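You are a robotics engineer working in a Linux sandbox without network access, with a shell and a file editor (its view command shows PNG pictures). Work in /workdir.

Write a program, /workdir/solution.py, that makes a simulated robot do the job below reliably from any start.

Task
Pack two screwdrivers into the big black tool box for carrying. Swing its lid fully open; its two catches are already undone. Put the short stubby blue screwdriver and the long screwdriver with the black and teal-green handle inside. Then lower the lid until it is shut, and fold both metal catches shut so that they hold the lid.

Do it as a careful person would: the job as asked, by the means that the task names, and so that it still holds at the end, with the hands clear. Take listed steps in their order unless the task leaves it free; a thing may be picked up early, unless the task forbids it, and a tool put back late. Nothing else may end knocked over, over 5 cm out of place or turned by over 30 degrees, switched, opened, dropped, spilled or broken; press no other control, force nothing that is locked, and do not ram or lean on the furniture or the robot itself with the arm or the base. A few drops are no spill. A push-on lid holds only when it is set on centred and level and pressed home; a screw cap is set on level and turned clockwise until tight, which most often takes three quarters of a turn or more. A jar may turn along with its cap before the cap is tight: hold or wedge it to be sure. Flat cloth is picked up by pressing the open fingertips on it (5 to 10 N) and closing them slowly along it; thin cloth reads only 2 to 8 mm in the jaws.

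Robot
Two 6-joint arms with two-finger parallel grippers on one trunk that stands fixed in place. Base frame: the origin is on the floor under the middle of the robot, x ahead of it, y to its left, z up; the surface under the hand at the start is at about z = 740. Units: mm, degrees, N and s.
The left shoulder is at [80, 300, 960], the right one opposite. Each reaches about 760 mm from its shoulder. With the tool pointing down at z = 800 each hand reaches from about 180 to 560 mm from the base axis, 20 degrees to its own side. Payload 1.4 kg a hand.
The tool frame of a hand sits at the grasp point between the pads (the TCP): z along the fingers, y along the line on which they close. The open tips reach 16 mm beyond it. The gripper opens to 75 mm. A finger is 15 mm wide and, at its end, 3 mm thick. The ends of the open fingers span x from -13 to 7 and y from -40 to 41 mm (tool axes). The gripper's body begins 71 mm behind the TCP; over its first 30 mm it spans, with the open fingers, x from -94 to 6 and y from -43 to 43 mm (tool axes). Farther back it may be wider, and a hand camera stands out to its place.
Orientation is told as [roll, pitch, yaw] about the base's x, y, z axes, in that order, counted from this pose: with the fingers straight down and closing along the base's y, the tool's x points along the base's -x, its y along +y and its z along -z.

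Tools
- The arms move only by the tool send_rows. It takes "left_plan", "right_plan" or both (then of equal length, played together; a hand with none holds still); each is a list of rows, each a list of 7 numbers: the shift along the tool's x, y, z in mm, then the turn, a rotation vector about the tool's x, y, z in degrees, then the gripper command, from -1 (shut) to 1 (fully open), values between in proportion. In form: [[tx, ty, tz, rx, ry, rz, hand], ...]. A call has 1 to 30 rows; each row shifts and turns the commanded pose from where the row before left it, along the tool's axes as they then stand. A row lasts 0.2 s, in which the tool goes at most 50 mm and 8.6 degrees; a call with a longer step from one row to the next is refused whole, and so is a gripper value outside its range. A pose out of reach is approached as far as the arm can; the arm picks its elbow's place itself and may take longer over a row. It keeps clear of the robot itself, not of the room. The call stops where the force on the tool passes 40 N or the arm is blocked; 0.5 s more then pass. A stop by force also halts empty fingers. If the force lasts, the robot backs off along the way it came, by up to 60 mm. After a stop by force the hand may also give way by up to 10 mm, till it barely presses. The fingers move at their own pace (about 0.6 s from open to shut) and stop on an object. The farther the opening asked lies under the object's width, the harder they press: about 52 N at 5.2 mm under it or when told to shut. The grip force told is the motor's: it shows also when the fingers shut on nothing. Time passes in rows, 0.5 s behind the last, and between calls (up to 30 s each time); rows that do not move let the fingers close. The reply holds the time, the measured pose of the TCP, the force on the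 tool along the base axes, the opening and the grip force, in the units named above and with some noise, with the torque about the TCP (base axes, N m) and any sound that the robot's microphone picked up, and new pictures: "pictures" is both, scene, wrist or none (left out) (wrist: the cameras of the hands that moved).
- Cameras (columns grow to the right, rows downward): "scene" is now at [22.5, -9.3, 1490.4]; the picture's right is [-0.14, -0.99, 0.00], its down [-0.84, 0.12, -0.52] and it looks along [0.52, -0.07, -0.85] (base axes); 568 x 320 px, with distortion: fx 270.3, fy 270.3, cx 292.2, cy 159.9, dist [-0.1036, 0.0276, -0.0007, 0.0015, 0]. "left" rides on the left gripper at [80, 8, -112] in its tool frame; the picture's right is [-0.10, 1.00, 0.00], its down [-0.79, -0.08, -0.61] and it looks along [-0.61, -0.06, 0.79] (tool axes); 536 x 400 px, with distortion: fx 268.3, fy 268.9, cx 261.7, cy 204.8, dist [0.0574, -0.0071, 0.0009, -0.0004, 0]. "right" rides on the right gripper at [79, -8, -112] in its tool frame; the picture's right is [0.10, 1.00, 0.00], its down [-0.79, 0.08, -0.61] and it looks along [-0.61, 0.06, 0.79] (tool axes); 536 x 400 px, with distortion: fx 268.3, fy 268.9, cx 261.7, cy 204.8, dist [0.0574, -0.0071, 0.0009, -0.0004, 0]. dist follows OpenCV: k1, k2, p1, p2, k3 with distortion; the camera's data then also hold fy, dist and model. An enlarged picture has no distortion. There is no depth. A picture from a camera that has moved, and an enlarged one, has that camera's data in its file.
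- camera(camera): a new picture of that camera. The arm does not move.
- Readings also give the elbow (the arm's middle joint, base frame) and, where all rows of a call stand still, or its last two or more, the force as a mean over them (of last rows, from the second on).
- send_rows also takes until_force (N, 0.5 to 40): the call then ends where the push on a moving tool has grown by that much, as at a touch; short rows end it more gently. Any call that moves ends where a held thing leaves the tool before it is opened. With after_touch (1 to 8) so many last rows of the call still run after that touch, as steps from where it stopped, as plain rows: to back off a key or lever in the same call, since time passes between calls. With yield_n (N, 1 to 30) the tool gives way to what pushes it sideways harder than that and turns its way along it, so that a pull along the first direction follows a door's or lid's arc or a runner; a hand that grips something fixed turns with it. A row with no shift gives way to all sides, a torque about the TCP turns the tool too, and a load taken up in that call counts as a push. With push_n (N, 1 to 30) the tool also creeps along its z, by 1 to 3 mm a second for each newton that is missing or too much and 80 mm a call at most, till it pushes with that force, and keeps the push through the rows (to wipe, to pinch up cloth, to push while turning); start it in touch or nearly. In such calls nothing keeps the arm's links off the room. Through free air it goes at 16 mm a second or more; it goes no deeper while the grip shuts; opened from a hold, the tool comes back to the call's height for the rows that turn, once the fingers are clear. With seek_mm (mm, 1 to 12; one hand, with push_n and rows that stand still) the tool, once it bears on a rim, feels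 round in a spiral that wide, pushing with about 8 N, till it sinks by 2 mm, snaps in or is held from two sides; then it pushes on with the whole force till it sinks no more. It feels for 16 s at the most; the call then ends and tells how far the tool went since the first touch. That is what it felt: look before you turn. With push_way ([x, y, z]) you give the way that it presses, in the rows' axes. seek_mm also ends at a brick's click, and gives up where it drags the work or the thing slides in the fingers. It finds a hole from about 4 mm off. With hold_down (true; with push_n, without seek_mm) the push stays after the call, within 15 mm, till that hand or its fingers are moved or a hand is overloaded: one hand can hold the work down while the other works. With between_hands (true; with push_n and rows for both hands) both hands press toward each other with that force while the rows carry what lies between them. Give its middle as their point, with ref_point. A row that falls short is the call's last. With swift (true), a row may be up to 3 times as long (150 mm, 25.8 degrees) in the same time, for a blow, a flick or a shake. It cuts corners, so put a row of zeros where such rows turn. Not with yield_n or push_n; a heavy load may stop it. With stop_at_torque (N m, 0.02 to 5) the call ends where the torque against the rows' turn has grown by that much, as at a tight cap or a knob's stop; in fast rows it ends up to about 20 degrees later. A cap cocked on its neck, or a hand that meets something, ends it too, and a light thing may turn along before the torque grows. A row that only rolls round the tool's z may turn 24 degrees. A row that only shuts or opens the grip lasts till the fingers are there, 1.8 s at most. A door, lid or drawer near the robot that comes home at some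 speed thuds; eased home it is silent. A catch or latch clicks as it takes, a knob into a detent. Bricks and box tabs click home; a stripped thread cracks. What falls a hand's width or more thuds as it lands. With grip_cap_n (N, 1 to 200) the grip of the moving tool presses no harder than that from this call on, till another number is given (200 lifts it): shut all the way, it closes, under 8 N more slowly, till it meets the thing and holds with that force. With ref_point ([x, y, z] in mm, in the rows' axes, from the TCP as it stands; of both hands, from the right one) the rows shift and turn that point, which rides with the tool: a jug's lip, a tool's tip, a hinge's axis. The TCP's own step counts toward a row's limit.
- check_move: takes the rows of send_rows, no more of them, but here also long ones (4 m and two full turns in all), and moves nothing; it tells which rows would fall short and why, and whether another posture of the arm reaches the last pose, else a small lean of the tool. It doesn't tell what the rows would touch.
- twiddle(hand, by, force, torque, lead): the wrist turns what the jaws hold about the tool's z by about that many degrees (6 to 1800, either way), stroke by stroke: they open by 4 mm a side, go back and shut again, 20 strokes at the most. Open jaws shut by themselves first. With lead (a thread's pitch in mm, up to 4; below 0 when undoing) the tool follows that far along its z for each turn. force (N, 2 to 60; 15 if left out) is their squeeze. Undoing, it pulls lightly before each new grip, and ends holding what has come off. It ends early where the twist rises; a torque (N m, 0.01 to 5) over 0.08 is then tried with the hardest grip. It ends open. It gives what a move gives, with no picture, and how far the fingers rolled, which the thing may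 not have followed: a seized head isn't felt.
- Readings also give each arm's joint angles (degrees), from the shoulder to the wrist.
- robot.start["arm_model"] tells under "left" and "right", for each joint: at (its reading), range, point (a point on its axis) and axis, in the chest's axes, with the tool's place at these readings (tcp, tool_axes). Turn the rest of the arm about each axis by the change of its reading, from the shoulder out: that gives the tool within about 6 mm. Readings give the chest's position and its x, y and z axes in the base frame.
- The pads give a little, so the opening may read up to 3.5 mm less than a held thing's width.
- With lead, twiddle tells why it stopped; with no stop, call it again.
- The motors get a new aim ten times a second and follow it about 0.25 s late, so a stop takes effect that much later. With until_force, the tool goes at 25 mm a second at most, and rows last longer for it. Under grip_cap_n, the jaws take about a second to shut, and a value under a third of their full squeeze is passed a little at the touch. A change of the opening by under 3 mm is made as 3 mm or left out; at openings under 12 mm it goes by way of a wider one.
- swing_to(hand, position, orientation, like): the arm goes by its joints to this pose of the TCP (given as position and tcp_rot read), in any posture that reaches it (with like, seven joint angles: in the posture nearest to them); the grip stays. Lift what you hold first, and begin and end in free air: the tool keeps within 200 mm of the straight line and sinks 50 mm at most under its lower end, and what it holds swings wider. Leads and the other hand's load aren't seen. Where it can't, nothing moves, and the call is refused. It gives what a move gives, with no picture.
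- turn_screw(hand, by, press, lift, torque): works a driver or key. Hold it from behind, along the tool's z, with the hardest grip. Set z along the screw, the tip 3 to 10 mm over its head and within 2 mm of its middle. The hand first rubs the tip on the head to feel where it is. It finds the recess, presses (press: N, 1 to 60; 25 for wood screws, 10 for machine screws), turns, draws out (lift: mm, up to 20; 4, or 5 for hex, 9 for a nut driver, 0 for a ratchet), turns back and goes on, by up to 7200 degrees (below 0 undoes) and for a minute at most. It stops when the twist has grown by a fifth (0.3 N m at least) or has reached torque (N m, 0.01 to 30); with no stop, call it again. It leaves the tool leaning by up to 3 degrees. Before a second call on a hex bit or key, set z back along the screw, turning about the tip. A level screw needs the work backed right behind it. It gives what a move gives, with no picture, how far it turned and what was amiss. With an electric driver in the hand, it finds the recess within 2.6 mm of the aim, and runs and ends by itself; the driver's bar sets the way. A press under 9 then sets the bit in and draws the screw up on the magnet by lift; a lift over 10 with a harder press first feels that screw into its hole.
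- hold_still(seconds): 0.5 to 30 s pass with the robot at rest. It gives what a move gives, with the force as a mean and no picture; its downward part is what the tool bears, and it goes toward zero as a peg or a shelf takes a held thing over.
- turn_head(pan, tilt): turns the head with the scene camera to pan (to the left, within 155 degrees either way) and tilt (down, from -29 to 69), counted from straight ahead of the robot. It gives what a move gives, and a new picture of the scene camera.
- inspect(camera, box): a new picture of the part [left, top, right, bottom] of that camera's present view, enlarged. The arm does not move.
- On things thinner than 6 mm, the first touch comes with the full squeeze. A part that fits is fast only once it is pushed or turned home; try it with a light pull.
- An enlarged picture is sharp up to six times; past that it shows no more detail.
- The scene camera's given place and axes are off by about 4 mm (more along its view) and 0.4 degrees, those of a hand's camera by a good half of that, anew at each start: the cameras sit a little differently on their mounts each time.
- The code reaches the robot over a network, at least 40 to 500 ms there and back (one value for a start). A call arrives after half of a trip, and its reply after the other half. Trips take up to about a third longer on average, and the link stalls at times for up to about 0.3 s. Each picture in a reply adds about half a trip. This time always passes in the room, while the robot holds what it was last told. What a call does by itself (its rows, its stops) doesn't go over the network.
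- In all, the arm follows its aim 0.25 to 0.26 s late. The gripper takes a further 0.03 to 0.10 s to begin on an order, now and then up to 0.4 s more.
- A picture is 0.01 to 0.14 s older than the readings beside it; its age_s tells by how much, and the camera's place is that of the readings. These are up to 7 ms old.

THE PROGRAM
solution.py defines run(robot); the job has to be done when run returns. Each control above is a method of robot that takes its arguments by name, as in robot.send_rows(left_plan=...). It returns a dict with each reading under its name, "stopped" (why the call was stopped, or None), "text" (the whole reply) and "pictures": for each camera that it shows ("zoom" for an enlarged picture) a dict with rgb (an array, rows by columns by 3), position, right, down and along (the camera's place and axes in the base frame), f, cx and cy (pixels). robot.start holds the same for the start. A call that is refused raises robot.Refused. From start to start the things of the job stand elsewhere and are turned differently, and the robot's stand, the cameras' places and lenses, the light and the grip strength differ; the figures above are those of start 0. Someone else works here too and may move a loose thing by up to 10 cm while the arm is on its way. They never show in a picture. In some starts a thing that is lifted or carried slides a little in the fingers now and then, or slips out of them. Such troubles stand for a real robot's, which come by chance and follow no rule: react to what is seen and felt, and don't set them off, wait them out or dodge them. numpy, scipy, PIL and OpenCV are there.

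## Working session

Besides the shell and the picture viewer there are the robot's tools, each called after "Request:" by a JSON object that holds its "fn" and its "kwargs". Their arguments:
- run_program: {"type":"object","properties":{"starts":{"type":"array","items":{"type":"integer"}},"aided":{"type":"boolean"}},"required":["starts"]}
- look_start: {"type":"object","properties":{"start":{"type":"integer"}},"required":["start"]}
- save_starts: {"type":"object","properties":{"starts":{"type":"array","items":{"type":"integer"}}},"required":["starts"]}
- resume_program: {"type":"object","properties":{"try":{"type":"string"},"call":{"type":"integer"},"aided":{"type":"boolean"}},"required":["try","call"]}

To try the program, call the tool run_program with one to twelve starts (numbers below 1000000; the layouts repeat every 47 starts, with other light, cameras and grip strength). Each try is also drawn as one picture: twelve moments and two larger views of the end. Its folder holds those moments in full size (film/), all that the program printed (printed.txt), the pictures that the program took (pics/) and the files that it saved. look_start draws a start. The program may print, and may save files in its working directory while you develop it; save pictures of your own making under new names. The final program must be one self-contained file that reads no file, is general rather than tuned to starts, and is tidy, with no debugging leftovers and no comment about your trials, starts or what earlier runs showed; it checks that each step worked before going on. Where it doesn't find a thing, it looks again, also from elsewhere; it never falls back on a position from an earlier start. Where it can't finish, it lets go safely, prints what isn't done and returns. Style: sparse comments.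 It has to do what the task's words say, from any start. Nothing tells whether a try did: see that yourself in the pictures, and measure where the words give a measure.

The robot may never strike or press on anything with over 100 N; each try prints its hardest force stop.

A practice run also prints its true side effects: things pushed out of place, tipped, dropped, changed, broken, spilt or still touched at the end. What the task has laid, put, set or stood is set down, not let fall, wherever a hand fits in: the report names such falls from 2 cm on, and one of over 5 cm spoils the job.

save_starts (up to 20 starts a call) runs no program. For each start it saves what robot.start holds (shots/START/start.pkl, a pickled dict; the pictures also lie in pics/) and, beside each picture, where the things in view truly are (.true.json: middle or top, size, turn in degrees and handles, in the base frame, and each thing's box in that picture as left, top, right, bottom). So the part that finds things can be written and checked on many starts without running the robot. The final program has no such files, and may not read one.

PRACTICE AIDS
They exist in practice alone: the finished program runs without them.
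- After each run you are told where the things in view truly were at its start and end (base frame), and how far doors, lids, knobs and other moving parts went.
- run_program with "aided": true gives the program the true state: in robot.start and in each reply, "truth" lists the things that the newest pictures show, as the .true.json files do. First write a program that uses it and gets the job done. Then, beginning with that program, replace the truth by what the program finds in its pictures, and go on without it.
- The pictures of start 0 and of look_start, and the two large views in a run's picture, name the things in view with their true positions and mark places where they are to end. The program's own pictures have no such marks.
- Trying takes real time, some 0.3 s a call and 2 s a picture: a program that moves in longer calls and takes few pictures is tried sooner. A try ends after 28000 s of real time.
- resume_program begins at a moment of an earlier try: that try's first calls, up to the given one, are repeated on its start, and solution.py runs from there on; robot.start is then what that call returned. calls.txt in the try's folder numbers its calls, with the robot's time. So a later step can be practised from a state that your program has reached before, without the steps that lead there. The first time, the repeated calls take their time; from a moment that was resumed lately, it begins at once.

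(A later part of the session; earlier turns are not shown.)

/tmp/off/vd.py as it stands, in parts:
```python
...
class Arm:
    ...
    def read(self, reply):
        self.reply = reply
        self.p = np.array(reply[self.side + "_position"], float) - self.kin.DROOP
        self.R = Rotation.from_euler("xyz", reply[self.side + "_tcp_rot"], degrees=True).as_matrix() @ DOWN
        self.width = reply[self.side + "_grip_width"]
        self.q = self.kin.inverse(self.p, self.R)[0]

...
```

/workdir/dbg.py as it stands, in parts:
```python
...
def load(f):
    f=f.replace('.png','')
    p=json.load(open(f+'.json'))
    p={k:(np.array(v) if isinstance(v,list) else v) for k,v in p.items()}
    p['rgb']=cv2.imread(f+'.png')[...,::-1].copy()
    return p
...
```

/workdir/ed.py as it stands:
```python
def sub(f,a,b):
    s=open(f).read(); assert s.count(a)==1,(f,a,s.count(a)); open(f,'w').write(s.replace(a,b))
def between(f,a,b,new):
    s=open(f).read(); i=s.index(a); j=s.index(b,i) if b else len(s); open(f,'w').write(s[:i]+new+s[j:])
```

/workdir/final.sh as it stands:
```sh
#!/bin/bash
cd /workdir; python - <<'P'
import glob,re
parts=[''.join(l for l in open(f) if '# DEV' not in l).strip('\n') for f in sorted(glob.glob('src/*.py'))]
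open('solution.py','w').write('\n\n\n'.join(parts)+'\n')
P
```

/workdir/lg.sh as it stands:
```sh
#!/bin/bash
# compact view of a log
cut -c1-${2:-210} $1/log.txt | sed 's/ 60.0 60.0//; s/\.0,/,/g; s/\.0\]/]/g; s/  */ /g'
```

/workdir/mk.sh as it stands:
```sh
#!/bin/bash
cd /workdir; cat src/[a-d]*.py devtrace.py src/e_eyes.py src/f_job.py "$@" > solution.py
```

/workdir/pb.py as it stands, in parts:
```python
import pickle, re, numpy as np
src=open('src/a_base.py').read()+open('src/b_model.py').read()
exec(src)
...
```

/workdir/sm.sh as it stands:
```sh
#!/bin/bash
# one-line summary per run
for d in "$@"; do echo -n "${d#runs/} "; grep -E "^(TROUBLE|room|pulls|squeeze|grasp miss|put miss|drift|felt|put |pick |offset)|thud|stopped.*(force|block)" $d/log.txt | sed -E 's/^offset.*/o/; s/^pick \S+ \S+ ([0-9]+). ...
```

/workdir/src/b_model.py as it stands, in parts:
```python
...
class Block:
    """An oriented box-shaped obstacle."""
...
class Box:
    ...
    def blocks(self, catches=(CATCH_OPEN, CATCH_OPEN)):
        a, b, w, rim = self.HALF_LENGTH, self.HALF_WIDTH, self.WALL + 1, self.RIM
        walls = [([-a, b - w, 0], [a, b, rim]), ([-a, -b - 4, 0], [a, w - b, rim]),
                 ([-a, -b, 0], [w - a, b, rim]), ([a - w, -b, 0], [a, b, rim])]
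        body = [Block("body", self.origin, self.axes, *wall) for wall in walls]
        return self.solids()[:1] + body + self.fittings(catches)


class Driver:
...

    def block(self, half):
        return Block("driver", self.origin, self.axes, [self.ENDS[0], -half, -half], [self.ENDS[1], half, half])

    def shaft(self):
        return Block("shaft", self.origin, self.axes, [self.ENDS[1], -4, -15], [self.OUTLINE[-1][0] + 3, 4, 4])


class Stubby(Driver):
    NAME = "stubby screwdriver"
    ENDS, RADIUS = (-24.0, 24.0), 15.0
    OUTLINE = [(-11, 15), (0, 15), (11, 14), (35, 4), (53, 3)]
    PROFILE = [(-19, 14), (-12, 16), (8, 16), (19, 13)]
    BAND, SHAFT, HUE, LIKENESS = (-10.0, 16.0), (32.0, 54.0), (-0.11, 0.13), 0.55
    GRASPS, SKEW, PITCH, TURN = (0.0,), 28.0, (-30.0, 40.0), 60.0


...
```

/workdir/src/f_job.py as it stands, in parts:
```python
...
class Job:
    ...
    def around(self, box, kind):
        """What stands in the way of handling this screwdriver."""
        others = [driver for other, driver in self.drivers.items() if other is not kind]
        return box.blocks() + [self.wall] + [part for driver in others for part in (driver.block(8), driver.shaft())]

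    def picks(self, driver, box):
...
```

View /workdir/m2.png

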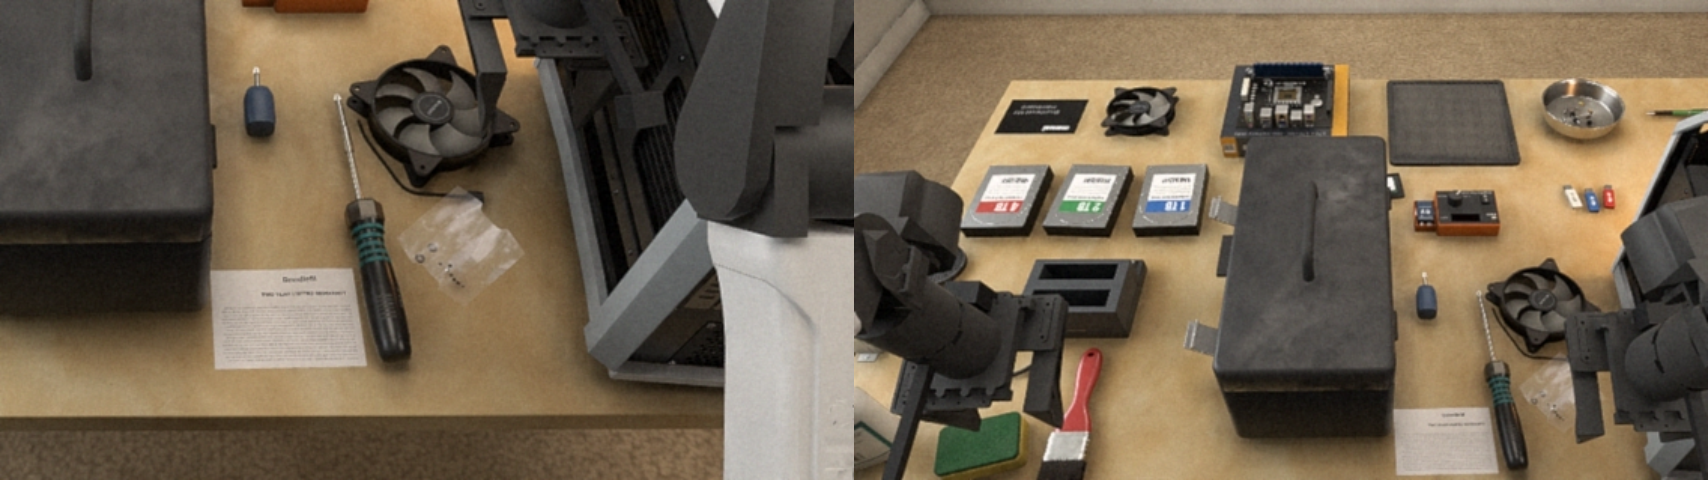

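```bash
cd /workdir; python3 - <<'EOF'
from ed import sub, between
between('src/b_model.py', "    def block(self, half):\n        return Block(\"driver\"", "\n\nclass Stubby", """    def blocks(self):
        (butt, neck), tip = self.ENDS, self.OUTLINE[-1][0] + 3
        return [Block("driver", self.origin, self.axes, [butt, -8, -8], [neck, 8, 8]),
                Block("driver", self.origin, self.axes, [neck, -4, -self.RADIUS], [tip, 4, 4])]
""")
sub('src/f_job.py', """        others = [driver for other, driver in self.drivers.items() if other is not kind]
        return box.blocks() + [self.wall] + [part for driver in others for part in (driver.block(8), driver.shaft())]
""", """        others = [driver for other, driver in self.drivers.items() if other is not kind]
        return box.blocks() + [self.wall] + [block for driver in others for block in driver.blocks()]
""")
EOF
sed -n 116,127p src/b_model.py; sed -n 134,165p src/d_plan.py; ./mk.sh; python3 - <<'EOF'
import json,glob
# layouts whose hinge is on the screwdrivers' side, by the gap from the box's middle to the stubby
out=[]
for s in range(47):
    T={}
    for f in glob.glob(f'/workdir/shots/{s}/pics/*.true.json'):
        d=json.load(open(f)); d=d if isinstance(d,list) else d.get('things',[])
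        T.update({t['name']:t for t in d})
    b,st=T.get('tool box'),T.get('stubby screwdriver')
    if b and st and abs(b['yaw'])>90: out.append((round(b['centre'][1]-st['centre'][1]),s,b['yaw']))
print(sorted(out))
EOF
```

```text
        return np.r_[self.beads(), np.c_[tips, [6, 6]]]

    def blocks(self):
        (butt, neck), tip = self.ENDS, self.OUTLINE[-1][0] + 3
        return [Block("driver", self.origin, self.axes, [butt, -8, -8], [neck, 8, 8]),
                Block("driver", self.origin, self.axes, [neck, -4, -self.RADIUS], [tip, 4, 4])]


class Stubby(Driver):
    NAME = "stubby screwdriver"
    ENDS, RADIUS = (-24.0, 24.0), 15.0
    OUTLINE = [(-11, 15), (0, 15), (11, 14), (35, 4), (53, 3)]

        def cost(*values):
            self.values = values
            origin, _ = self.laid(box)
            poses = self.way(box, (0, 0.25, 0.6, 1))
            load = np.array([kind.balls(p - R @ (hold[0] @ hold[1]), R @ hold[1].T) for p, R in poses])
            fall = origin[:, 2] - (TABLE + box.FLOOR + kind.RADIUS)
            outside = np.maximum(np.abs(box.local(origin)[:, :2]) - [180, 80], 0).sum(1)
            return (0.6 * strain(kin, poses[:1], self.OPENING, blocks + ground, spare)
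                    + strain(kin, poses[1:], self.OPENING, blocks) + shortfall(gaps(load, blocks).min(0))
                    + 0.03 * fall ** 2 + 0.001 * (values[2] ** 2 + values[6] ** 2) + 20 * outside)

        self.values, self.cost = search(cost, (back - kind.TURN, back + kind.TURN), kind.PITCH, (-45, 45),
                                        (-175, 50), (-70, 70), (-40, 80), (0, 35), samples=5000, rounds=10)

    def laid(self, box):
        """The screwdriver's origin and axes as it meets the floor."""
        yaw, pitch, roll, along, across = self.values[:5]
        axes = posed(box.yaw + yaw, pitch, roll)
        low = np.minimum(lowest(axes, self.kind.balls(np.zeros(3), np.eye(3))),
                         (axes @ self.hold[0])[..., 2] + lowest(axes @ self.hold[1], hand_balls(30)[:TIPS]))
        return box.at(np.stack([along, across, box.FLOOR - low], -1)), axes

    def way(self, box, shares):
        """The hand's poses from the floor (0) to above the rim (1), where it may tilt more to reach."""
        (origin, axes), (retreat, rear) = self.laid(box), self.values[5:]
        p, R = origin + axes @ self.hold[0], axes @ self.hold[1]
        rise = (box.RIM + 22) * UP - np.multiply.outer(retreat, box.along)
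        return [(p + t * rise, turn(self.lateral, t * rear) @ R) for t in shares]


class Pinch:
[(156, 35, -179.0), (157, 27, -179.0), (175, 46, -174.0), (180, 4, 174.0), (184, 17, 173.0), (185, 10, 178.0), (188, 24, 178.0), (190, 43, -169.0), (191, 31, -174.0), (191, 32, 172.0), (195, 42, 171.0), (198, 19, 177.0), (204, 9, -177.0), (211, 3, 174.0), (211, 13, 180.0), (213, 16, -177.0), (217, 7, -175.0), (217, 15, 176.0), (221, 11, -175.0), (224, 5, -176.0), (226, 30, -177.0)]
```

Request:
{"fn": "run_program", "kwargs": {"starts": [1022,1014,1069,1033], "aided": true}}

```text
start 1022: the program ran to its end; ended at 603 s after 183 calls; force stops 1, the hardest at 41 N; side effects: none; picture: runs/058_start1022/film.png
truly, at the start (base frame, mm): tool box lid middle [586.0, 71.0, 896.0], turned to -0.0 degrees (shut 0.0, open 105.0); stubby screwdriver middle [610.0, -90.0, 755.0], turned 90.0 degrees; tool box middle [586.0, 66.0, 801.0], turned -179.0 degrees; screwdriver middle [476.0, -177.0, 756.0], turned 94.0 degrees; tool box left catch middle [695.0, 194.0, 835.0], turned to 60.0 degrees (shut 0.0, open 60.0); tool box right catch middle [475.0, 192.0, 835.0], turned to 60.0 degrees (shut 0.0, open 60.0); fan connector middle [502.0, -285.0, 743.0], turned 173.0 degrees; washer bag middle [448.0, -260.0, 748.0]; washer middle [451.0, -237.0, 741.0], turned 90.0 degrees; dusting brush middle [405.0, 370.0, 748.0], turned -178.0 degrees; fan lead middle [533.0, -222.0, 742.0]; case fan rotor middle [592.0, -257.0, 753.0], turned to -0.0 degrees (shut 0.0, open 360.0); case fan middle [592.0, -257.0, 752.0], turned 118.0 degrees; washer middle [440.0, -225.0, 741.0], turned 90.0 degrees; computer middle [479.0, -486.0, 922.0], turned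 85.0 degrees; sponge middle [370.0, 470.0, 756.0]
truly, at the end (base frame, mm): tool box lid middle [586.0, 75.0, 896.0], turned to -0.0 degrees (shut 0.0, open 105.0); tool box middle [586.0, 71.0, 801.0], turned -180.0 degrees; tool box left catch middle [696.0, 180.0, 854.0], turned to 0.0 degrees (shut 0.0, open 60.0); tool box right catch middle [476.0, 179.0, 854.0], turned to 0.0 degrees (shut 0.0, open 60.0); central radiator screw middle [460.0, -358.0, 989.0], turned to 720.0 degrees (shut 720.0, open 0.0); dusting brush middle [405.0, 370.0, 748.0], turned -178.0 degrees; washer bag middle [441.0, -261.0, 744.0]; washer middle [440.0, -223.0, 741.0], turned 87.0 degrees; sponge middle [370.0, 470.0, 756.0]; washer middle [458.0, -249.0, 741.0], turned 85.0 degrees; warranty leaflet middle [398.0, -104.0, 740.0], its own corners [[444.0, -165.0, 740.0], [442.0, -40.0, 741.0], [352.0, -42.0, 740.0], [354.0, -167.0, 740.0]], 100% lying open; supply switch middle [321.0, -474.0, 800.0], turned to -10.0 degrees (shut -10.0, open 10.0); computer middle [479.0, -486.0, 922.0], turned 85.0 degrees; fan connector middle [502.0, -285.0, 743.0], turned 173.0 degrees; fan lead middle [533.0, -222.0, 742.0]; spray bottle middle [375.0, 625.0, 875.0], turned 110.0 degrees
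truly, parts that move: tool box lid turns from 0 (shut) to 105 (open) degrees: -0 at the start, -0 to 105 on the way, -0 at the end; tool box left catch turns from 0 (shut) to 60 (open) degrees: 60 at the start, 0 to 60 on the way, 0 at the end; tool box right catch turns from 0 (shut) to 60 (open) degrees: 60 at the start, 0 to 60 on the way, 0 at the end; case fan rotor turns from 0 (shut) to 360 (open) degrees: -0 at the start, -0 to -0 on the way, -0 at the end; central radiator screw turns from 720 (shut) to 0 (open) degrees: 720 at the start, 720 to 720 on the way, 720 at the end; speed dial turns from 0 (shut) to 270 (open) degrees: 0 at the start, 0 to 0 on the way, 0 at the end; tester switch turns from -10 (shut) to 10 (open) degrees: -10 at the start, -10 to -10 on the way, -10 at the end; supply switch turns from -10 (shut) to 10 (open) degrees: -10 at the start, -10 to -10 on the way, -10 at the end
Hitch: the right hand lost its hold.
Hitch: the right arm was stopped on its way.
Both screwdrivers are in the box, its lid is shut and both catches have clicked.

start 1014: the program ran to its end; ended at 449 s after 161 calls; force stops 0; side effects: none; picture: runs/058_start1014/film.png
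truly, at the start (base frame, mm): tool box lid middle [595.0, 72.0, 896.0], turned to -0.0 degrees (shut 0.0, open 105.0); stubby screwdriver middle [610.0, -90.0, 755.0], turned 90.0 degrees; tool box middle [595.0, 67.0, 801.0], turned -179.0 degrees; screwdriver middle [476.0, -177.0, 756.0], turned 94.0 degrees; tool box left catch middle [702.0, 196.0, 835.0], turned to 60.0 degrees (shut 0.0, open 60.0); tool box right catch middle [482.0, 191.0, 835.0], turned to 60.0 degrees (shut 0.0, open 60.0); fan connector middle [502.0, -285.0, 743.0], turned 173.0 degrees; washer bag middle [448.0, -260.0, 748.0]; dusting brush middle [405.0, 370.0, 748.0], turned -178.0 degrees; washer middle [451.0, -237.0, 741.0], turned 90.0 degrees; fan lead middle [533.0, -222.0, 742.0]; case fan rotor middle [592.0, -257.0, 753.0], turned to -0.0 degrees (shut 0.0, open 360.0); case fan middle [592.0, -257.0, 752.0], turned 118.0 degrees; washer middle [440.0, -225.0, 741.0], turned 90.0 degrees; computer middle [479.0, -486.0, 922.0], turned 85.0 degrees; sponge middle [370.0, 470.0, 756.0]
truly, at the end (base frame, mm): tool box lid middle [596.0, 74.0, 896.0], turned to -0.0 degrees (shut 0.0, open 105.0); tool box middle [596.0, 69.0, 801.0], turned -179.0 degrees; tool box left catch middle [704.0, 181.0, 854.0], turned to 0.0 degrees (shut 0.0, open 60.0); tool box right catch middle [484.0, 176.0, 854.0], turned to 0.0 degrees (shut 0.0, open 60.0); dusting brush middle [405.0, 370.0, 748.0], turned -178.0 degrees; washer bag middle [448.0, -260.0, 748.0]; sponge middle [370.0, 470.0, 756.0]; supply switch middle [321.0, -474.0, 800.0], turned to -10.0 degrees (shut -10.0, open 10.0); warranty leaflet middle [390.0, -100.0, 740.0], its own corners [[437.0, -162.0, 740.0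], [434.0, -37.0, 741.0], [344.0, -39.0, 740.0], [347.0, -164.0, 740.0]], 100% lying open; computer middle [479.0, -486.0, 922.0], turned 85.0 degrees; fan connector middle [502.0, -285.0, 743.0], turned 173.0 degrees; fan lead middle [533.0, -222.0, 742.0]; spray bottle middle [375.0, 625.0, 875.0], turned 110.0 degrees; case fan rotor middle [592.0, -257.0, 753.0], turned to -0.0 degrees (shut 0.0, open 360.0); case fan middle [592.0, -257.0, 752.0], turned 118.0 degrees; drive dock middle [606.0, 400.0, 773.0], turned 90.0 degrees
truly, parts that move: tool box lid turns from 0 (shut) to 105 (open) degrees: -0 at the start, -0 to 105 on the way, -0 at the end; tool box left catch turns from 0 (shut) to 60 (open) degrees: 60 at the start, 0 to 60 on the way, 0 at the end; tool box right catch turns from 0 (shut) to 60 (open) degrees: 60 at the start, 0 to 60 on the way, 0 at the end; case fan rotor turns from 0 (shut) to 360 (open) degrees: -0 at the start, -0 to -0 on the way, -0 at the end; speed dial turns from 0 (shut) to 270 (open) degrees: 0 at the start, 0 to 0 on the way, 0 at the end; tester switch turns from -10 (shut) to 10 (open) degrees: -10 at the start, -10 to -10 on the way, -10 at the end; supply switch turns from -10 (shut) to 10 (open) degrees: -10 at the start, -10 to -10 on the way, -10 at the end; dock switch turns from -10 (shut) to 10 (open) degrees: -10 at the start, -10 to -10 on the way, -10 at the end
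Both screwdrivers are in the box, its lid is shut and both catches have clicked.

start 1069: the program ran to its end; ended at 486 s after 159 calls; force stops 0; side effects: none; picture: runs/058_start1069/film.png
truly, at the start (base frame, mm): tool box lid middle [586.0, 71.0, 896.0], turned to -0.0 degrees (shut 0.0, open 105.0); stubby screwdriver middle [610.0, -90.0, 755.0], turned 90.0 degrees; tool box middle [586.0, 66.0, 801.0], turned -179.0 degrees; screwdriver middle [476.0, -177.0, 756.0], turned 94.0 degrees; tool box left catch middle [695.0, 194.0, 835.0], turned to 60.0 degrees (shut 0.0, open 60.0); tool box right catch middle [475.0, 192.0, 835.0], turned to 60.0 degrees (shut 0.0, open 60.0); fan connector middle [502.0, -285.0, 743.0], turned 173.0 degrees; washer bag middle [448.0, -260.0, 748.0]; washer middle [451.0, -237.0, 741.0], turned 90.0 degrees; dusting brush middle [405.0, 370.0, 748.0], turned -178.0 degrees; fan lead middle [533.0, -222.0, 742.0]; case fan rotor middle [592.0, -257.0, 753.0], turned to -0.0 degrees (shut 0.0, open 360.0); case fan middle [592.0, -257.0, 752.0], turned 118.0 degrees; washer middle [440.0, -225.0, 741.0], turned 90.0 degrees; computer middle [479.0, -486.0, 922.0], turned 85.0 degrees; sponge middle [370.0, 470.0, 756.0]
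truly, at the end (base frame, mm): tool box lid middle [588.0, 73.0, 896.0], turned to -0.0 degrees (shut 0.0, open 105.0); tool box middle [588.0, 68.0, 801.0], turned -179.0 degrees; tool box left catch middle [697.0, 179.0, 854.0], turned to 0.0 degrees (shut 0.0, open 60.0); tool box right catch middle [477.0, 176.0, 854.0], turned to 0.0 degrees (shut 0.0, open 60.0); central radiator screw middle [460.0, -358.0, 989.0], turned to 720.0 degrees (shut 720.0, open 0.0); dusting brush middle [405.0, 370.0, 748.0], turned -178.0 degrees; washer bag middle [448.0, -260.0, 748.0]; sponge middle [370.0, 470.0, 756.0]; warranty leaflet middle [380.0, -110.0, 740.0], its own corners [[421.0, -175.0, 740.0], [428.0, -50.0, 741.0], [338.0, -45.0, 740.0], [331.0, -170.0, 740.0]], 100% lying open; supply switch middle [321.0, -474.0, 800.0], turned to -10.0 degrees (shut -10.0, open 10.0); computer middle [479.0, -486.0, 922.0], turned 85.0 degrees; fan connector middle [502.0, -285.0, 743.0], turned 173.0 degrees; fan lead middle [533.0, -222.0, 742.0]; spray bottle middle [375.0, 625.0, 875.0], turned 110.0 degrees; case fan rotor middle [592.0, -257.0, 753.0], turned to -0.0 degrees (shut 0.0, open 360.0); case fan middle [592.0, -257.0, 752.0], turned 118.0 degrees
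truly, parts that move: tool box lid turns from 0 (shut) to 105 (open) degrees: -0 at the start, -0 to 105 on the way, -0 at the end; tool box left catch turns from 0 (shut) to 60 (open) degrees: 60 at the start, 0 to 60 on the way, 0 at the end; tool box right catch turns from 0 (shut) to 60 (open) degrees: 60 at the start, 0 to 60 on the way, 0 at the end; case fan rotor turns from 0 (shut) to 360 (open) degrees: -0 at the start, -0 to -0 on the way, -0 at the end; central radiator screw turns from 720 (shut) to 0 (open) degrees: 720 at the start, 720 to 720 on the way, 720 at the end; speed dial turns from 0 (shut) to 270 (open) degrees: 0 at the start, 0 to 0 on the way, 0 at the end; tester switch turns from -10 (shut) to 10 (open) degrees: -10 at the start, -10 to -10 on the way, -10 at the end; supply switch turns from -10 (shut) to 10 (open) degrees: -10 at the start, -10 to -10 on the way, -10 at the end
Both screwdrivers are in the box, its lid is shut and both catches have clicked.

start 1033: the program ran to its end; ended at 362 s after 134 calls; force stops 0; side effects: none; picture: runs/058_start1033/film.png
truly, at the start (base frame, mm): tool box lid middle [536.0, 40.0, 896.0], turned to -0.0 degrees (shut 0.0, open 105.0); stubby screwdriver middle [560.0, -140.0, 755.0], turned 90.0 degrees; tool box middle [537.0, 35.0, 801.0], turned -174.0 degrees; screwdriver middle [426.0, -227.0, 756.0], turned 94.0 degrees; tool box left catch middle [632.0, 173.0, 835.0], turned to 60.0 degrees (shut 0.0, open 60.0); tool box right catch middle [414.0, 149.0, 835.0], turned to 60.0 degrees (shut 0.0, open 60.0); washer bag middle [398.0, -310.0, 748.0]; washer middle [401.0, -287.0, 741.0], turned 90.0 degrees; washer middle [390.0, -275.0, 741.0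], turned 90.0 degrees; dusting brush middle [355.0, 320.0, 748.0], turned -178.0 degrees; fan connector middle [452.0, -335.0, 743.0], turned 173.0 degrees; fan lead middle [483.0, -272.0, 742.0]; sponge middle [320.0, 420.0, 756.0]; case fan rotor middle [542.0, -307.0, 753.0], turned to -0.0 degrees (shut 0.0, open 360.0); case fan middle [542.0, -307.0, 752.0], turned 118.0 degrees; drive dock middle [556.0, 350.0, 773.0], turned 90.0 degrees
truly, at the end (base frame, mm): tool box lid middle [538.0, 42.0, 896.0], turned to -0.0 degrees (shut 0.0, open 105.0); tool box middle [538.0, 37.0, 801.0], turned -174.0 degrees; tool box left catch middle [636.0, 157.0, 854.0], turned to 0.0 degrees (shut 0.0, open 60.0); tool box right catch middle [417.0, 133.0, 854.0], turned to 0.0 degrees (shut 0.0, open 60.0); central radiator screw middle [410.0, -408.0, 989.0], turned to 720.0 degrees (shut 720.0, open 0.0); dusting brush middle [355.0, 320.0, 748.0], turned -178.0 degrees; spray bottle trigger middle [338.0, 541.0, 965.0], turned to -0.0 degrees (shut 0.0, open 20.0); sponge middle [320.0, 420.0, 756.0]; washer bag middle [398.0, -310.0, 748.0]; warranty leaflet middle [346.0, -161.0, 740.0], its own corners [[388.0, -225.0, 740.0], [394.0, -101.0, 741.0], [304.0, -96.0, 740.0], [298.0, -221.0, 740.0]], 100% lying open; computer middle [429.0, -536.0, 922.0], turned 85.0 degrees; supply switch middle [271.0, -524.0, 800.0], turned to -10.0 degrees (shut -10.0, open 10.0); fan connector middle [452.0, -335.0, 743.0], turned 173.0 degrees; spray bottle middle [325.0, 575.0, 875.0], turned 110.0 degrees; fan lead middle [483.0, -272.0, 742.0]; drive dock middle [556.0, 350.0, 773.0], turned 90.0 degrees
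truly, parts that move: tool box lid turns from 0 (shut) to 105 (open) degrees: -0 at the start, -0 to 105 on the way, -0 at the end; tool box left catch turns from 0 (shut) to 60 (open) degrees: 60 at the start, 0 to 60 on the way, 0 at the end; tool box right catch turns from 0 (shut) to 60 (open) degrees: 60 at the start, 0 to 60 on the way, 0 at the end; case fan rotor turns from 0 (shut) to 360 (open) degrees: -0 at the start, -0 to -0 on the way, -0 at the end; central radiator screw turns from 720 (shut) to 0 (open) degrees: 720 at the start, 720 to 720 on the way, 720 at the end; speed dial turns from 0 (shut) to 270 (open) degrees: 0 at the start, 0 to 0 on the way, 0 at the end; dock switch turns from -10 (shut) to 10 (open) degrees: -10 at the start, -10 to -10 on the way, -10 at the end; tester switch turns from -10 (shut) to 10 (open) degrees: -10 at the start, -10 to -10 on the way, -10 at the end
Both screwdrivers are in the box, its lid is shut and both catches have clicked.
```

```bash
cd /workdir; ./final.sh; python3 knock.py runs/058*; ./sm.sh runs/058*
```

```text
4 aided runs; 3 with make_room
058_start1014 27 moved 0 turned 0 ['54.2 19 18.7 [-90. -30. 0.]'] 12.2 37 0.0 [-7.8 19. 0. ]
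058_start1022 35 moved 0 turned 0 ['52.1 21 18.5 [-90. -30. 0.]'] 16.2 9 0.0 [-13.3 23.4 0. ]
058_start1069 35 moved 0 turned 0 ['59.1 20 19.8 [-90. -30. 0.]', '23.9 0 1000.0 None'] 24.0 18 0.0 [-10.6 25. 0. ]
058_start1014 room 54 19 18 [-90 -30 0.] pick4 gz-0 pz-1 o o pick12 gz-1 put3 pz1 pick0 gz0 put7 pz-9 o s95:1 s95:2 drift [0 0 0 ] 
058_start1022 room 52 21 18 [-90 -30 0.] pick4 gz2 pz-1 o pick16 gz6 put1 pz-5 pick0 gz9 <right hand lost its hold> pick0 STOP346 <right arm was stopped on its way> pick0 gz7 put7 pz-10 o THUD490 s95:1 s95:2 drift [0 5 0 ] 
058_start1033 o o pick14 gz7 put0 pz-7 pick0 gz-0 put0 pz-4 o THUD259 s95:1 s95:2 drift [0 1 0 ] 
058_start1069 room 59 20 19 [-90 -30 0.] pick4 gz1 pz-1 o o room 23 0 1000 None pick24 gz5 put1 pz-1 pick0 gz1 put3 pz-5 o s95:1 s95:2 drift [-0 1 0 ] 
```

```bash
cd /workdir; ./lg.sh runs/058_start1022 215 | grep -vE "^ fit|^ seen" | sed 's/box \[[^]]*\] [-0-9.]* //' | awk '/^pick long/{n++} n>=1 && c++<38'; echo; for s in 1022 1033; do ./lg.sh runs/058_start$s 200 | grep -B3 -A2 thud | grep -v seen; echo; done
```

```text
pick long screwdriver 0.0 37 0.0 [ 0. -0.3 1. ]
 r t268.2 p[419 24 936] lag[ 1 -1 -5] F[-4 -2 -3] w54.1 105.0 
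 r t276.9 p[ 491 -234 1023] lag[ 2 3 -3] F[4 4 3] w54.1 105.0 
 r t280.9 p[ 398 -182 814] lag[ 3 -1 2] F[2 1 2] w54.1 105.0 scre[ 476 -177 756]94/89 
 r t282.1 p[ 398 -180 817] lag[-2 -3 -7] F[ 0 -1 -4] w54.1 105.0 scre[ 476 -177 756]94/89 
sighted [ 427.5 -179.8 736.7] 3 ERR [ 21.3 2.1 -19.3] -1.0
 r t285.7 p[ 420 -181 761] lag[-1 -1 0] F[-3 -1 1] w54.1 105.0 scre[ 476 -177 756]94/89 
 r t287.9 p[ 438 -176 746] lag[ 9 3 15] F[-5 0 12] w54.0 105.0 scre[ 476 -177 756]94/89 
 r t289.4 p[ 442 -175 748] lag[3 1 1] F[2 2 0] w54.1 105.0 scre[ 476 -177 756]94/89 
 r t291.6 p[ 441 -175 747] lag[3 1 1] F[0 1 1] w26.8 105.0 scre[ 475 -171 756]97/89 
grasp miss [13.7 4.8 9.8]
 r t293.8 p[ 405 -182 806] lag[ 1 -1 -5] F[ 2 0 -2] w0.0 105.0 scre[ 453 -228 762]-73/87 stopped in row 7 (right hand): the held thing left the tool; the commanded pose is now 
TROUBLE the right hand lost its hold
 r t301.4 p[ 272 -239 951] lag[-1 -1 -3] F[-2 0 -2] w0.0 105.0 
located long screwdriver [ 400.1 -239. 756. ] 8 ERR [ 7.7 26. -6. ] -22.3
pick long screwdriver 0.0 37 0.0 [-0. 0.3 0.4]
 r t336.5 p[ 273 -239 953] lag[-1 -1 -2] F[-1 0 -1] w54.5 105.0 
 r t340.7 p[ 369 -244 812] lag[2 1 3] F[0 1 2] w54.5 105.0 scre[ 453 -230 762]-60/86 
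sighted [ 396.1 -241.1 736.6] 8 ERR [ 3.8 23.9 -25.4] -21.9
 r t343.9 p[ 383 -243 759] lag[-4 0 0] F[-2 -1 3] w54.5 105.0 scre[ 453 -230 762]-60/86 
 r t346.1 p[ 387 -242 746] lag[-11 -1 15] F[0 0 2] w54.4 105.0 scre[ 453 -230 762]-60/86 stopped in row 7 (right hand): the force on the tool passed its limit at 41 N (the rea
TROUBLE the right arm was stopped on its way
 r t354.4 p[ 283 -238 951] lag[ 0 -1 -4] F[ 0 -2 -2] w54.5 105.0 
located long screwdriver [ 400.1 -239.3 756. ] 8 ERR [ 7.7 25.7 -6. ] -21.9
pick long screwdriver 0.0 37 0.0 [-0.1 -0.3 1.9]
 r t387.6 p[ 283 -238 952] lag[ 1 -1 -3] F[ 0 0 -2] w54.5 105.0 
 r t391.6 p[ 385 -242 817] lag[3 1 2] F[-1 0 2] w54.5 105.0 scre[ 453 -230 762]-60/86 
sighted [ 403.1 -239.1 738.1] 8 ERR [ 10.8 25.9 -23.9] -22.0
 r t394.7 p[ 396 -241 761] lag[-2 0 -1] F[-2 0 2] w54.5 105.0 scre[ 453 -230 762]-60/86 
 r t395.9 p[ 399 -240 763] lag[-3 -1 -6] F[ 2 1 -5] w54.5 105.0 scre[ 453 -230 762]-60/86 
 r t398.1 p[ 400 -240 745] lag[-5 -1 12] F[-16 -2 27] w54.4 105.0 scre[ 453 -230 762]-60/86 
 r t399.5 p[ 400 -240 746] lag[0 0 1] F[-3 1 6] w54.4 105.0 scre[ 453 -230 762]-60/86 
 r t401.7 p[ 401 -240 746] lag[1 0 1] F[-2 0 3] w26.3 105.0 scre[ 453 -230 762]-64/86 
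grasp miss [-2.3 -0.8 7.6]
 r t403.9 p[ 388 -242 811] lag[-5 -2 -7] F[ 2 0 -3] w26.3 105.0 scre[ 440 -233 827]-64/86 
put 7.4 [ 24.9 4.4 -26.3 -14.1 -13.9 -15.1 32.3]
 r t414.7 p[ 596 19 1028] lag[ -3 -5 -10] F[-4 -3 -1] w26.3 105.0 scre[ 627 29 1078]-16/40 
 r t416.9 p[588 50 903] lag[-2 -6 -8] F[-4 -3 0] w26.3 105.0 scre[626 68 943]-23/53 

 r t469.8 p[550 -74 969] lag[ 0 -5 9] F[-7 -3 0] w14.0 box [586, 66] -180.0 75.1 
 r t476.6 p[552 7 968] lag[-9 7 -4] F[-6 -3 -4] w14.1 box [586, 66] -180.0 34.8 
 r t483.4 p[551 51 942] lag[-14 -1 -21] F[-6 -4 -5] w14.2 box [586, 66] -180.0 9.9 
 r t490.2 p[551 65 927] lag[-13 -2 -23] F[-6 -5 -5] w14.2 box [586, 66] -180.0 -0.0 heard: thud
 r t494.4 p[550 67 927] lag[-14 -6 -14] F[-8 -7 -2] w14.1 box [586, 66] -180.0 -0.0 
 r t496.0 p[549 67 927] lag[-1 0 0] F[-2 -1 -1] w14.1 box [586, 66] -180.0 -0.0 

 r t239.0 p[583 -97 973] lag[ 0 -4 7] F[-5 -3 1] w14.0 box [538, 35] -174.0 74.5 
 r t245.7 p[575 -17 971] lag[-12 9 -4] F[-2 1 -1] w14.0 box [538, 35] -174.0 34.3 
 r t252.4 p[569 28 943] lag[-16 3 -23] F[-7 -4 -5] w14.3 box [538, 35] -174.0 8.3 
 r t259.1 p[568 40 930] lag[-16 0 -22] F[-8 -4 -5] w14.0 box [538, 35] -174.0 -0.0 heard: thud
 r t263.2 p[567 41 930] lag[-15 -5 -13] F[-6 -4 0] w14.0 box [538, 35] -174.0 -0.0 
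 r t264.7 p[566 41 930] lag[-1 0 0] F[2 3 0] w14.0 box [538, 35] -174.0 -0.0 
```

```bash
cd /workdir; python3 - <<'EOF'
import glob,re,os
n=t=0
for d in sorted(glob.glob('runs/04[0-9]*')+glob.glob('runs/05*')):
    if not os.path.exists(d+'/log.txt'): continue
    L=open(d+'/log.txt').read().split('\n'); n+=1
    hits=[i for i,l in enumerate(L) if 'thud' in l]
    if hits:
        t+=1
        for i in hits:
            f=lambda l: re.sub(r'\s+',' ',re.sub(r'box \[.*?\] \S+','',l))[:75]
            print(d[5:],f(L[i-1]),'|',f(L[i]))
print(t,'of',n)
EOF
```

```text
045_start111  r t274.3 p[595 -7 926] lag[-13 -6 -34] F[-9 -7 -7] w13.6 5.2 60.0 60.0  |  r t278.2 p[596 -2 917] lag[-13 -12 -26] F[-8 -8 -5] w13.6 -0.0 60.0 60.0 h
045_start112  l t245.8 p[578 46 922] lag[-17 0 -28] F[-6 4 -6] w13.2 1.3 60.0 60.0  |  l t249.4 p[577 43 919] lag[-17 7 -15] F[-8 5 -2] w13.4 -0.0 60.0 60.0 hear
045_start114  l t242.9 p[607 70 931] lag[-14 7 -31] F[-10 6 -8] w13.2 8.2 60.0 60.0  |  l t246.7 p[606 60 917] lag[-13 9 -28] F[-3 4 -4] w13.2 -0.0 60.0 60.0 hear
045_start115  l t270.8 p[575 12 930] lag[-18 -3 -26] F[-6 4 -6] w14.1 2.0 60.0 60.0  |  l t274.7 p[574 9 926] lag[-17 4 -13] F[-9 6 -2] w14.1 -0.0 60.0 60.0 heard
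045_start116  l t257.7 p[577 146 932] lag[-22 -10 -20] F[-6 0 -3] w14.0 2.6 60.0 60.0  |  l t261.5 p[578 141 928] lag[-20 -2 -8] F[-10 2 0] w13.8 -0.0 60.0 60.0 hea
049_start122  l t271.8 p[583 66 907] lag[-34 4 -46] F[-6 2 -4] w13.2 2.0 60.0 60.0  |  l t278.7 p[588 60 904] lag[-28 13 -34] F[-5 4 -2] w13.2 -0.0 60.0 60.0 hea
049_start124  r t253.2 p[595 34 915] lag[-16 -12 -38] F[-1 -1 -5] w13.8 1.4 60.0 60.0  |  r t257.2 p[595 36 913] lag[-15 -16 -31] F[-10 -8 -5] w13.8 -0.0 60.0 60.0 
050_start123  l t307.1 p[602 98 924] lag[-24 -7 -33] F[-9 1 -6] w13.8 4.5 60.0 60.0  |  l t313.8 p[602 92 917] lag[-24 1 -25] F[-9 3 -2] w13.8 -0.0 60.0 60.0 hear
052_start132  l t286.6 p[633 37 920] lag[-12 12 -32] F[-2 4 -6] w13.7 0.9 60.0 60.0  |  l t288.8 p[633 37 917] lag[ 0 0 -3] F[ 8 -3 1] w13.7 -0.0 60.0 60.0 heard:
052_start134  l t278.2 p[603 38 934] lag[-15 5 -33] F[-7 3 -6] w13.7 10.4 60.0 60.0  |  l t285.0 p[604 26 918] lag[-14 6 -34] F[-7 4 -6] w13.7 0.4 60.0 60.0 heard
052_start135  l t262.6 p[610 50 939] lag[ -6 3 -24] F[-5 4 -7] w13.3 3.8 60.0 60.0  |  l t266.5 p[609 45 932] lag[ -6 3 -21] F[-3 3 -5] w13.3 -0.0 60.0 60.0 hear
053_start146  r t327.3 p[548 68 926] lag[-20 -5 -35] F[-4 -4 -4] w13.4 7.5 60.0 60.0  |  r t333.9 p[547 77 913] lag[-19 -8 -32] F[-9 -8 -5] w13.4 -0.0 60.0 60.0 he
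053_start148  r t327.2 p[557 62 919] lag[-24 -3 -38] F[-8 -6 -5] w13.8 5.3 60.0 60.0  |  r t333.7 p[556 68 910] lag[-23 -10 -31] F[-12 -10 -4] w13.8 -0.0 60.0 60.0
056_start1022  r t408.3 p[554 63 929] lag[-13 -1 -22] F[-5 -3 -4] w14.1 0.9 60.0 60.0  |  r t412.5 p[554 65 927] lag[-13 -5 -14] F[-8 -6 -4] w14.1 -0.0 60.0 60.0 he
057_start1003 offset [ 0.9 -11.3 -8. ] |  r t39.6 p[597 108 991] lag[-2 14 -7] F[-1 -1 1] w0.0 -0.0 60.0 60.0 stoppe
058_start1022  r t483.4 p[551 51 942] lag[-14 -1 -21] F[-6 -4 -5] w14.2 9.9 60.0 60.0  |  r t490.2 p[551 65 927] lag[-13 -2 -23] F[-6 -5 -5] w14.2 -0.0 60.0 60.0 he
058_start1033  r t252.4 p[569 28 943] lag[-16 3 -23] F[-7 -4 -5] w14.3 8.3 60.0 60.0  |  r t259.1 p[568 40 930] lag[-16 0 -22] F[-8 -4 -5] w14.0 -0.0 60.0 60.0 hea
17 of 51
```

```bash
cd /workdir; ./final.sh; cp solution.py final_v2.py; python3 -m py_compile solution.py && echo compiles; grep -cE "DEV|\blog\(|truth|open\(|pickle" solution.py; python3 -m pyflakes solution.py 2>&1 | head -5; awk 'length>120' solution.py | wc -l; diff final_v1.py solution.py | grep -c '^[<>]'
```

```text
compiles
4
python3.13: No module named pyflakes
0
34
```

Request:
{"fn": "run_program", "kwargs": {"starts": [1024,1025,1026,1027,1028,1029,1030,1031,1032,1038,1108,1116], "aided": false}}

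```text
start 1024: the program ran to its end; ended at 368 s after 127 calls; force stops 0; side effects: none; picture: runs/059_start1024/film.png
truly, at the start (base frame, mm): tool box lid middle [570.0, 121.0, 896.0], turned to -0.0 degrees (shut 0.0, open 105.0); stubby screwdriver middle [560.0, -90.0, 755.0], turned 90.0 degrees; tool box middle [570.0, 126.0, 801.0], turned -6.0 degrees; screwdriver middle [426.0, -177.0, 756.0], turned 94.0 degrees; tool box left catch middle [448.0, 11.0, 835.0], turned to 60.0 degrees (shut 0.0, open 60.0); tool box right catch middle [667.0, -11.0, 835.0], turned to 60.0 degrees (shut 0.0, open 60.0); washer bag middle [398.0, -260.0, 748.0]; washer middle [390.0, -225.0, 741.0], turned 90.0 degrees; washer middle [401.0, -237.0, 741.0], turned 90.0 degrees; fan connector middle [452.0, -285.0, 743.0], turned 173.0 degrees; dusting brush middle [355.0, 370.0, 748.0], turned -178.0 degrees; fan lead middle [483.0, -222.0, 742.0]; warranty leaflet middle [335.0, -101.0, 740.0], its own corners [[381.0, -163.0, 740.0], [378.0, -38.0, 740.0], [288.0, -40.0, 740.0], [291.0, -165.0, 741.0]], 100% lying open; case fan rotor middle [542.0, -257.0, 753.0], turned to -0.0 degrees (shut 0.0, open 360.0); case fan middle [542.0, -257.0, 752.0], turned 118.0 degrees; drive dock middle [556.0, 400.0, 773.0], turned 90.0 degrees
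truly, at the end (base frame, mm): tool box lid middle [572.0, 120.0, 896.0], turned to -0.0 degrees (shut 0.0, open 105.0); tool box middle [573.0, 125.0, 801.0], turned -5.0 degrees; tool box left catch middle [454.0, 25.0, 854.0], turned to 0.0 degrees (shut 0.0, open 60.0); tool box right catch middle [673.0, 7.0, 854.0], turned to 0.0 degrees (shut 0.0, open 60.0); central radiator screw middle [410.0, -358.0, 989.0], turned to 720.0 degrees (shut 720.0, open 0.0); washer bag middle [398.0, -260.0, 748.0]; washer middle [390.0, -225.0, 741.0], turned 90.0 degrees; dusting brush middle [355.0, 370.0, 748.0], turned -178.0 degrees; sponge middle [320.0, 470.0, 756.0]; computer middle [429.0, -486.0, 922.0], turned 85.0 degrees; warranty leaflet middle [334.0, -108.0, 740.0], its own corners [[381.0, -169.0, 740.0], [378.0, -44.0, 741.0], [288.0, -46.0, 740.0], [291.0, -171.0, 740.0]], 100% lying open; fan connector middle [452.0, -285.0, 743.0], turned 173.0 degrees; supply switch middle [271.0, -474.0, 800.0], turned to -10.0 degrees (shut -10.0, open 10.0); fan lead middle [483.0, -222.0, 742.0]; memory module middle [421.0, -503.0, 869.0], turned 85.0 degrees; case fan rotor middle [542.0, -257.0, 753.0], turned to -0.0 degrees (shut 0.0, open 360.0)
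truly, parts that move: tool box lid turns from 0 (shut) to 105 (open) degrees: -0 at the start, -0 to 105 on the way, -0 at the end; tool box left catch turns from 0 (shut) to 60 (open) degrees: 60 at the start, 0 to 60 on the way, 0 at the end; tool box right catch turns from 0 (shut) to 60 (open) degrees: 60 at the start, 0 to 60 on the way, 0 at the end; case fan rotor turns from 0 (shut) to 360 (open) degrees: -0 at the start, -0 to -0 on the way, -0 at the end; central radiator screw turns from 720 (shut) to 0 (open) degrees: 720 at the start, 720 to 720 on the way, 720 at the end; dock switch turns from -10 (shut) to 10 (open) degrees: -10 at the start, -10 to -10 on the way, -10 at the end; speed dial turns from 0 (shut) to 270 (open) degrees: 0 at the start, 0 to 0 on the way, 0 at the end; tester switch turns from -10 (shut) to 10 (open) degrees: -10 at the start, -10 to -10 on the way, -10 at the end
Both screwdrivers are in the box, its lid is shut and both catches have clicked.

start 1025: the program ran to its end; ended at 672 s after 223 calls; force stops 0; side effects: none; picture: runs/059_start1025/film.png
truly, at the start (base frame, mm): tool box lid middle [639.0, 31.0, 896.0], turned to -0.0 degrees (shut 0.0, open 105.0); stubby screwdriver middle [660.0, -140.0, 755.0], turned 90.0 degrees; tool box middle [640.0, 36.0, 801.0], turned -7.0 degrees; screwdriver middle [526.0, -227.0, 756.0], turned 94.0 degrees; tool box left catch middle [515.0, -76.0, 835.0], turned to 60.0 degrees (shut 0.0, open 60.0); tool box right catch middle [733.0, -104.0, 835.0], turned to 60.0 degrees (shut 0.0, open 60.0); dusting brush middle [455.0, 320.0, 748.0], turned -178.0 degrees; washer bag middle [498.0, -310.0, 748.0]; washer middle [490.0, -275.0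, 741.0], turned 90.0 degrees; sponge middle [420.0, 420.0, 756.0]; washer middle [501.0, -287.0, 741.0], turned 90.0 degrees; warranty leaflet middle [435.0, -151.0, 740.0], its own corners [[481.0, -213.0, 740.0], [478.0, -88.0, 740.0], [388.0, -90.0, 740.0], [391.0, -215.0, 741.0]], 100% lying open; fan connector middle [552.0, -335.0, 743.0], turned 173.0 degrees; fan lead middle [583.0, -272.0, 742.0]; supply switch middle [371.0, -524.0, 800.0], turned to -10.0 degrees (shut -10.0, open 10.0); computer middle [529.0, -536.0, 922.0], turned 85.0 degrees
truly, at the end (base frame, mm): tool box lid middle [632.0, 37.0, 896.0], turned to -0.0 degrees (shut 0.0, open 105.0); tool box middle [633.0, 41.0, 801.0], turned -10.0 degrees; tool box left catch middle [506.0, -47.0, 854.0], turned to 0.0 degrees (shut 0.0, open 60.0); tool box right catch middle [722.0, -85.0, 854.0], turned to 0.0 degrees (shut 0.0, open 60.0); sponge middle [420.0, 420.0, 756.0]; dusting brush middle [455.0, 320.0, 748.0], turned -178.0 degrees; warranty leaflet middle [434.0, -163.0, 740.0], its own corners [[481.0, -223.0, 740.0], [476.0, -99.0, 741.0], [387.0, -102.0, 740.0], [391.0, -227.0, 740.0]], 100% lying open; washer bag middle [498.0, -310.0, 748.0]; spray bottle middle [425.0, 575.0, 875.0], turned 110.0 degrees; supply switch middle [371.0, -524.0, 800.0], turned to -10.0 degrees (shut -10.0, open 10.0); computer middle [529.0, -536.0, 922.0], turned 85.0 degrees; fan connector middle [552.0, -335.0, 743.0], turned 173.0 degrees; fan lead middle [583.0, -272.0, 742.0]; memory module middle [521.0, -553.0, 869.0], turned 85.0 degrees; dock cord middle [574.0, 487.0, 746.0]; drive dock middle [656.0, 350.0, 773.0], turned 90.0 degrees
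truly, parts that move: tool box lid turns from 0 (shut) to 105 (open) degrees: -0 at the start, -0 to 105 on the way, -0 at the end; tool box left catch turns from 0 (shut) to 60 (open) degrees: 60 at the start, 0 to 60 on the way, 0 at the end; tool box right catch turns from 0 (shut) to 60 (open) degrees: 60 at the start, 0 to 60 on the way, 0 at the end; supply switch turns from -10 (shut) to 10 (open) degrees: -10 at the start, -10 to -10 on the way, -10 at the end; speed dial turns from 0 (shut) to 270 (open) degrees: 0 at the start, 0 to 0 on the way, 0 at the end; case fan rotor turns from 0 (shut) to 360 (open) degrees: -0 at the start, -0 to -0 on the way, -0 at the end; tester switch turns from -10 (shut) to 10 (open) degrees: -10 at the start, -10 to -10 on the way, -10 at the end; dock switch turns from -10 (shut) to 10 (open) degrees: -10 at the start, -10 to -10 on the way, -10 at the end
Hitch: the catch does not click.
Hitch: the catch does not click.
Both screwdrivers are in the box, its lid is shut and both catches have clicked.

start 1026: the program ran to its end; ended at 366 s after 127 calls; force stops 0; side effects: none; picture: runs/059_start1026/film.png
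truly, at the start (base frame, mm): tool box lid middle [545.0, 144.0, 896.0], turned to -0.0 degrees (shut 0.0, open 105.0); stubby screwdriver middle [560.0, -90.0, 755.0], turned 90.0 degrees; tool box middle [545.0, 149.0, 801.0], turned -1.0 degrees; screwdriver middle [426.0, -177.0, 756.0], turned 94.0 degrees; tool box left catch middle [433.0, 23.0, 835.0], turned to 60.0 degrees (shut 0.0, open 60.0); tool box right catch middle [653.0, 21.0, 835.0], turned to 60.0 degrees (shut 0.0, open 60.0); washer bag middle [398.0, -260.0, 748.0]; washer middle [390.0, -225.0, 741.0], turned 90.0 degrees; washer middle [401.0, -237.0, 741.0], turned 90.0 degrees; dusting brush middle [355.0, 370.0, 748.0], turned -178.0 degrees; fan connector middle [452.0, -285.0, 743.0], turned 173.0 degrees; fan lead middle [483.0, -222.0, 742.0]; warranty leaflet middle [335.0, -101.0, 740.0], its own corners [[381.0, -163.0, 740.0], [378.0, -38.0, 740.0], [288.0, -40.0, 740.0], [291.0, -165.0, 741.0]], 100% lying open; case fan rotor middle [542.0, -257.0, 753.0], turned to -0.0 degrees (shut 0.0, open 360.0); case fan middle [542.0, -257.0, 752.0], turned 118.0 degrees; drive dock middle [556.0, 400.0, 773.0], turned 90.0 degrees
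truly, at the end (base frame, mm): tool box lid middle [547.0, 143.0, 896.0], turned to -0.0 degrees (shut 0.0, open 105.0); tool box middle [547.0, 148.0, 801.0], turned 0.0 degrees; tool box left catch middle [437.0, 39.0, 854.0], turned to 0.0 degrees (shut 0.0, open 60.0); tool box right catch middle [657.0, 39.0, 854.0], turned to 0.0 degrees (shut 0.0, open 60.0); central radiator screw middle [410.0, -358.0, 989.0], turned to 720.0 degrees (shut 720.0, open 0.0); washer bag middle [398.0, -260.0, 748.0]; computer middle [429.0, -486.0, 922.0], turned 85.0 degrees; warranty leaflet middle [334.0, -112.0, 740.0], its own corners [[381.0, -173.0, 740.0], [377.0, -48.0, 741.0], [287.0, -51.0, 740.0], [291.0, -176.0, 740.0]], 100% lying open; dusting brush middle [355.0, 370.0, 748.0], turned -178.0 degrees; fan connector middle [452.0, -285.0, 743.0], turned 173.0 degrees; supply switch middle [271.0, -474.0, 800.0], turned to -10.0 degrees (shut -10.0, open 10.0); sponge middle [320.0, 470.0, 756.0]; fan lead middle [483.0, -222.0, 742.0]; memory module middle [421.0, -503.0, 869.0], turned 85.0 degrees; case fan rotor middle [542.0, -257.0, 753.0], turned to -0.0 degrees (shut 0.0, open 360.0); case fan middle [542.0, -257.0, 752.0], turned 118.0 degrees
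truly, parts that move: tool box lid turns from 0 (shut) to 105 (open) degrees: -0 at the start, -0 to 105 on the way, -0 at the end; tool box left catch turns from 0 (shut) to 60 (open) degrees: 60 at the start, 0 to 60 on the way, 0 at the end; tool box right catch turns from 0 (shut) to 60 (open) degrees: 60 at the start, 0 to 60 on the way, 0 at the end; case fan rotor turns from 0 (shut) to 360 (open) degrees: -0 at the start, -0 to -0 on the way, -0 at the end; central radiator screw turns from 720 (shut) to 0 (open) degrees: 720 at the start, 720 to 720 on the way, 720 at the end; dock switch turns from -10 (shut) to 10 (open) degrees: -10 at the start, -10 to -10 on the way, -10 at the end; speed dial turns from 0 (shut) to 270 (open) degrees: 0 at the start, 0 to 0 on the way, 0 at the end; tester switch turns from -10 (shut) to 10 (open) degrees: -10 at the start, -10 to -10 on the way, -10 at the end
Both screwdrivers are in the box, its lid is shut and both catches have clicked.

start 1027: the program ran to its end; ended at 367 s after 128 calls; force stops 0; side effects: none; picture: runs/059_start1027/film.png
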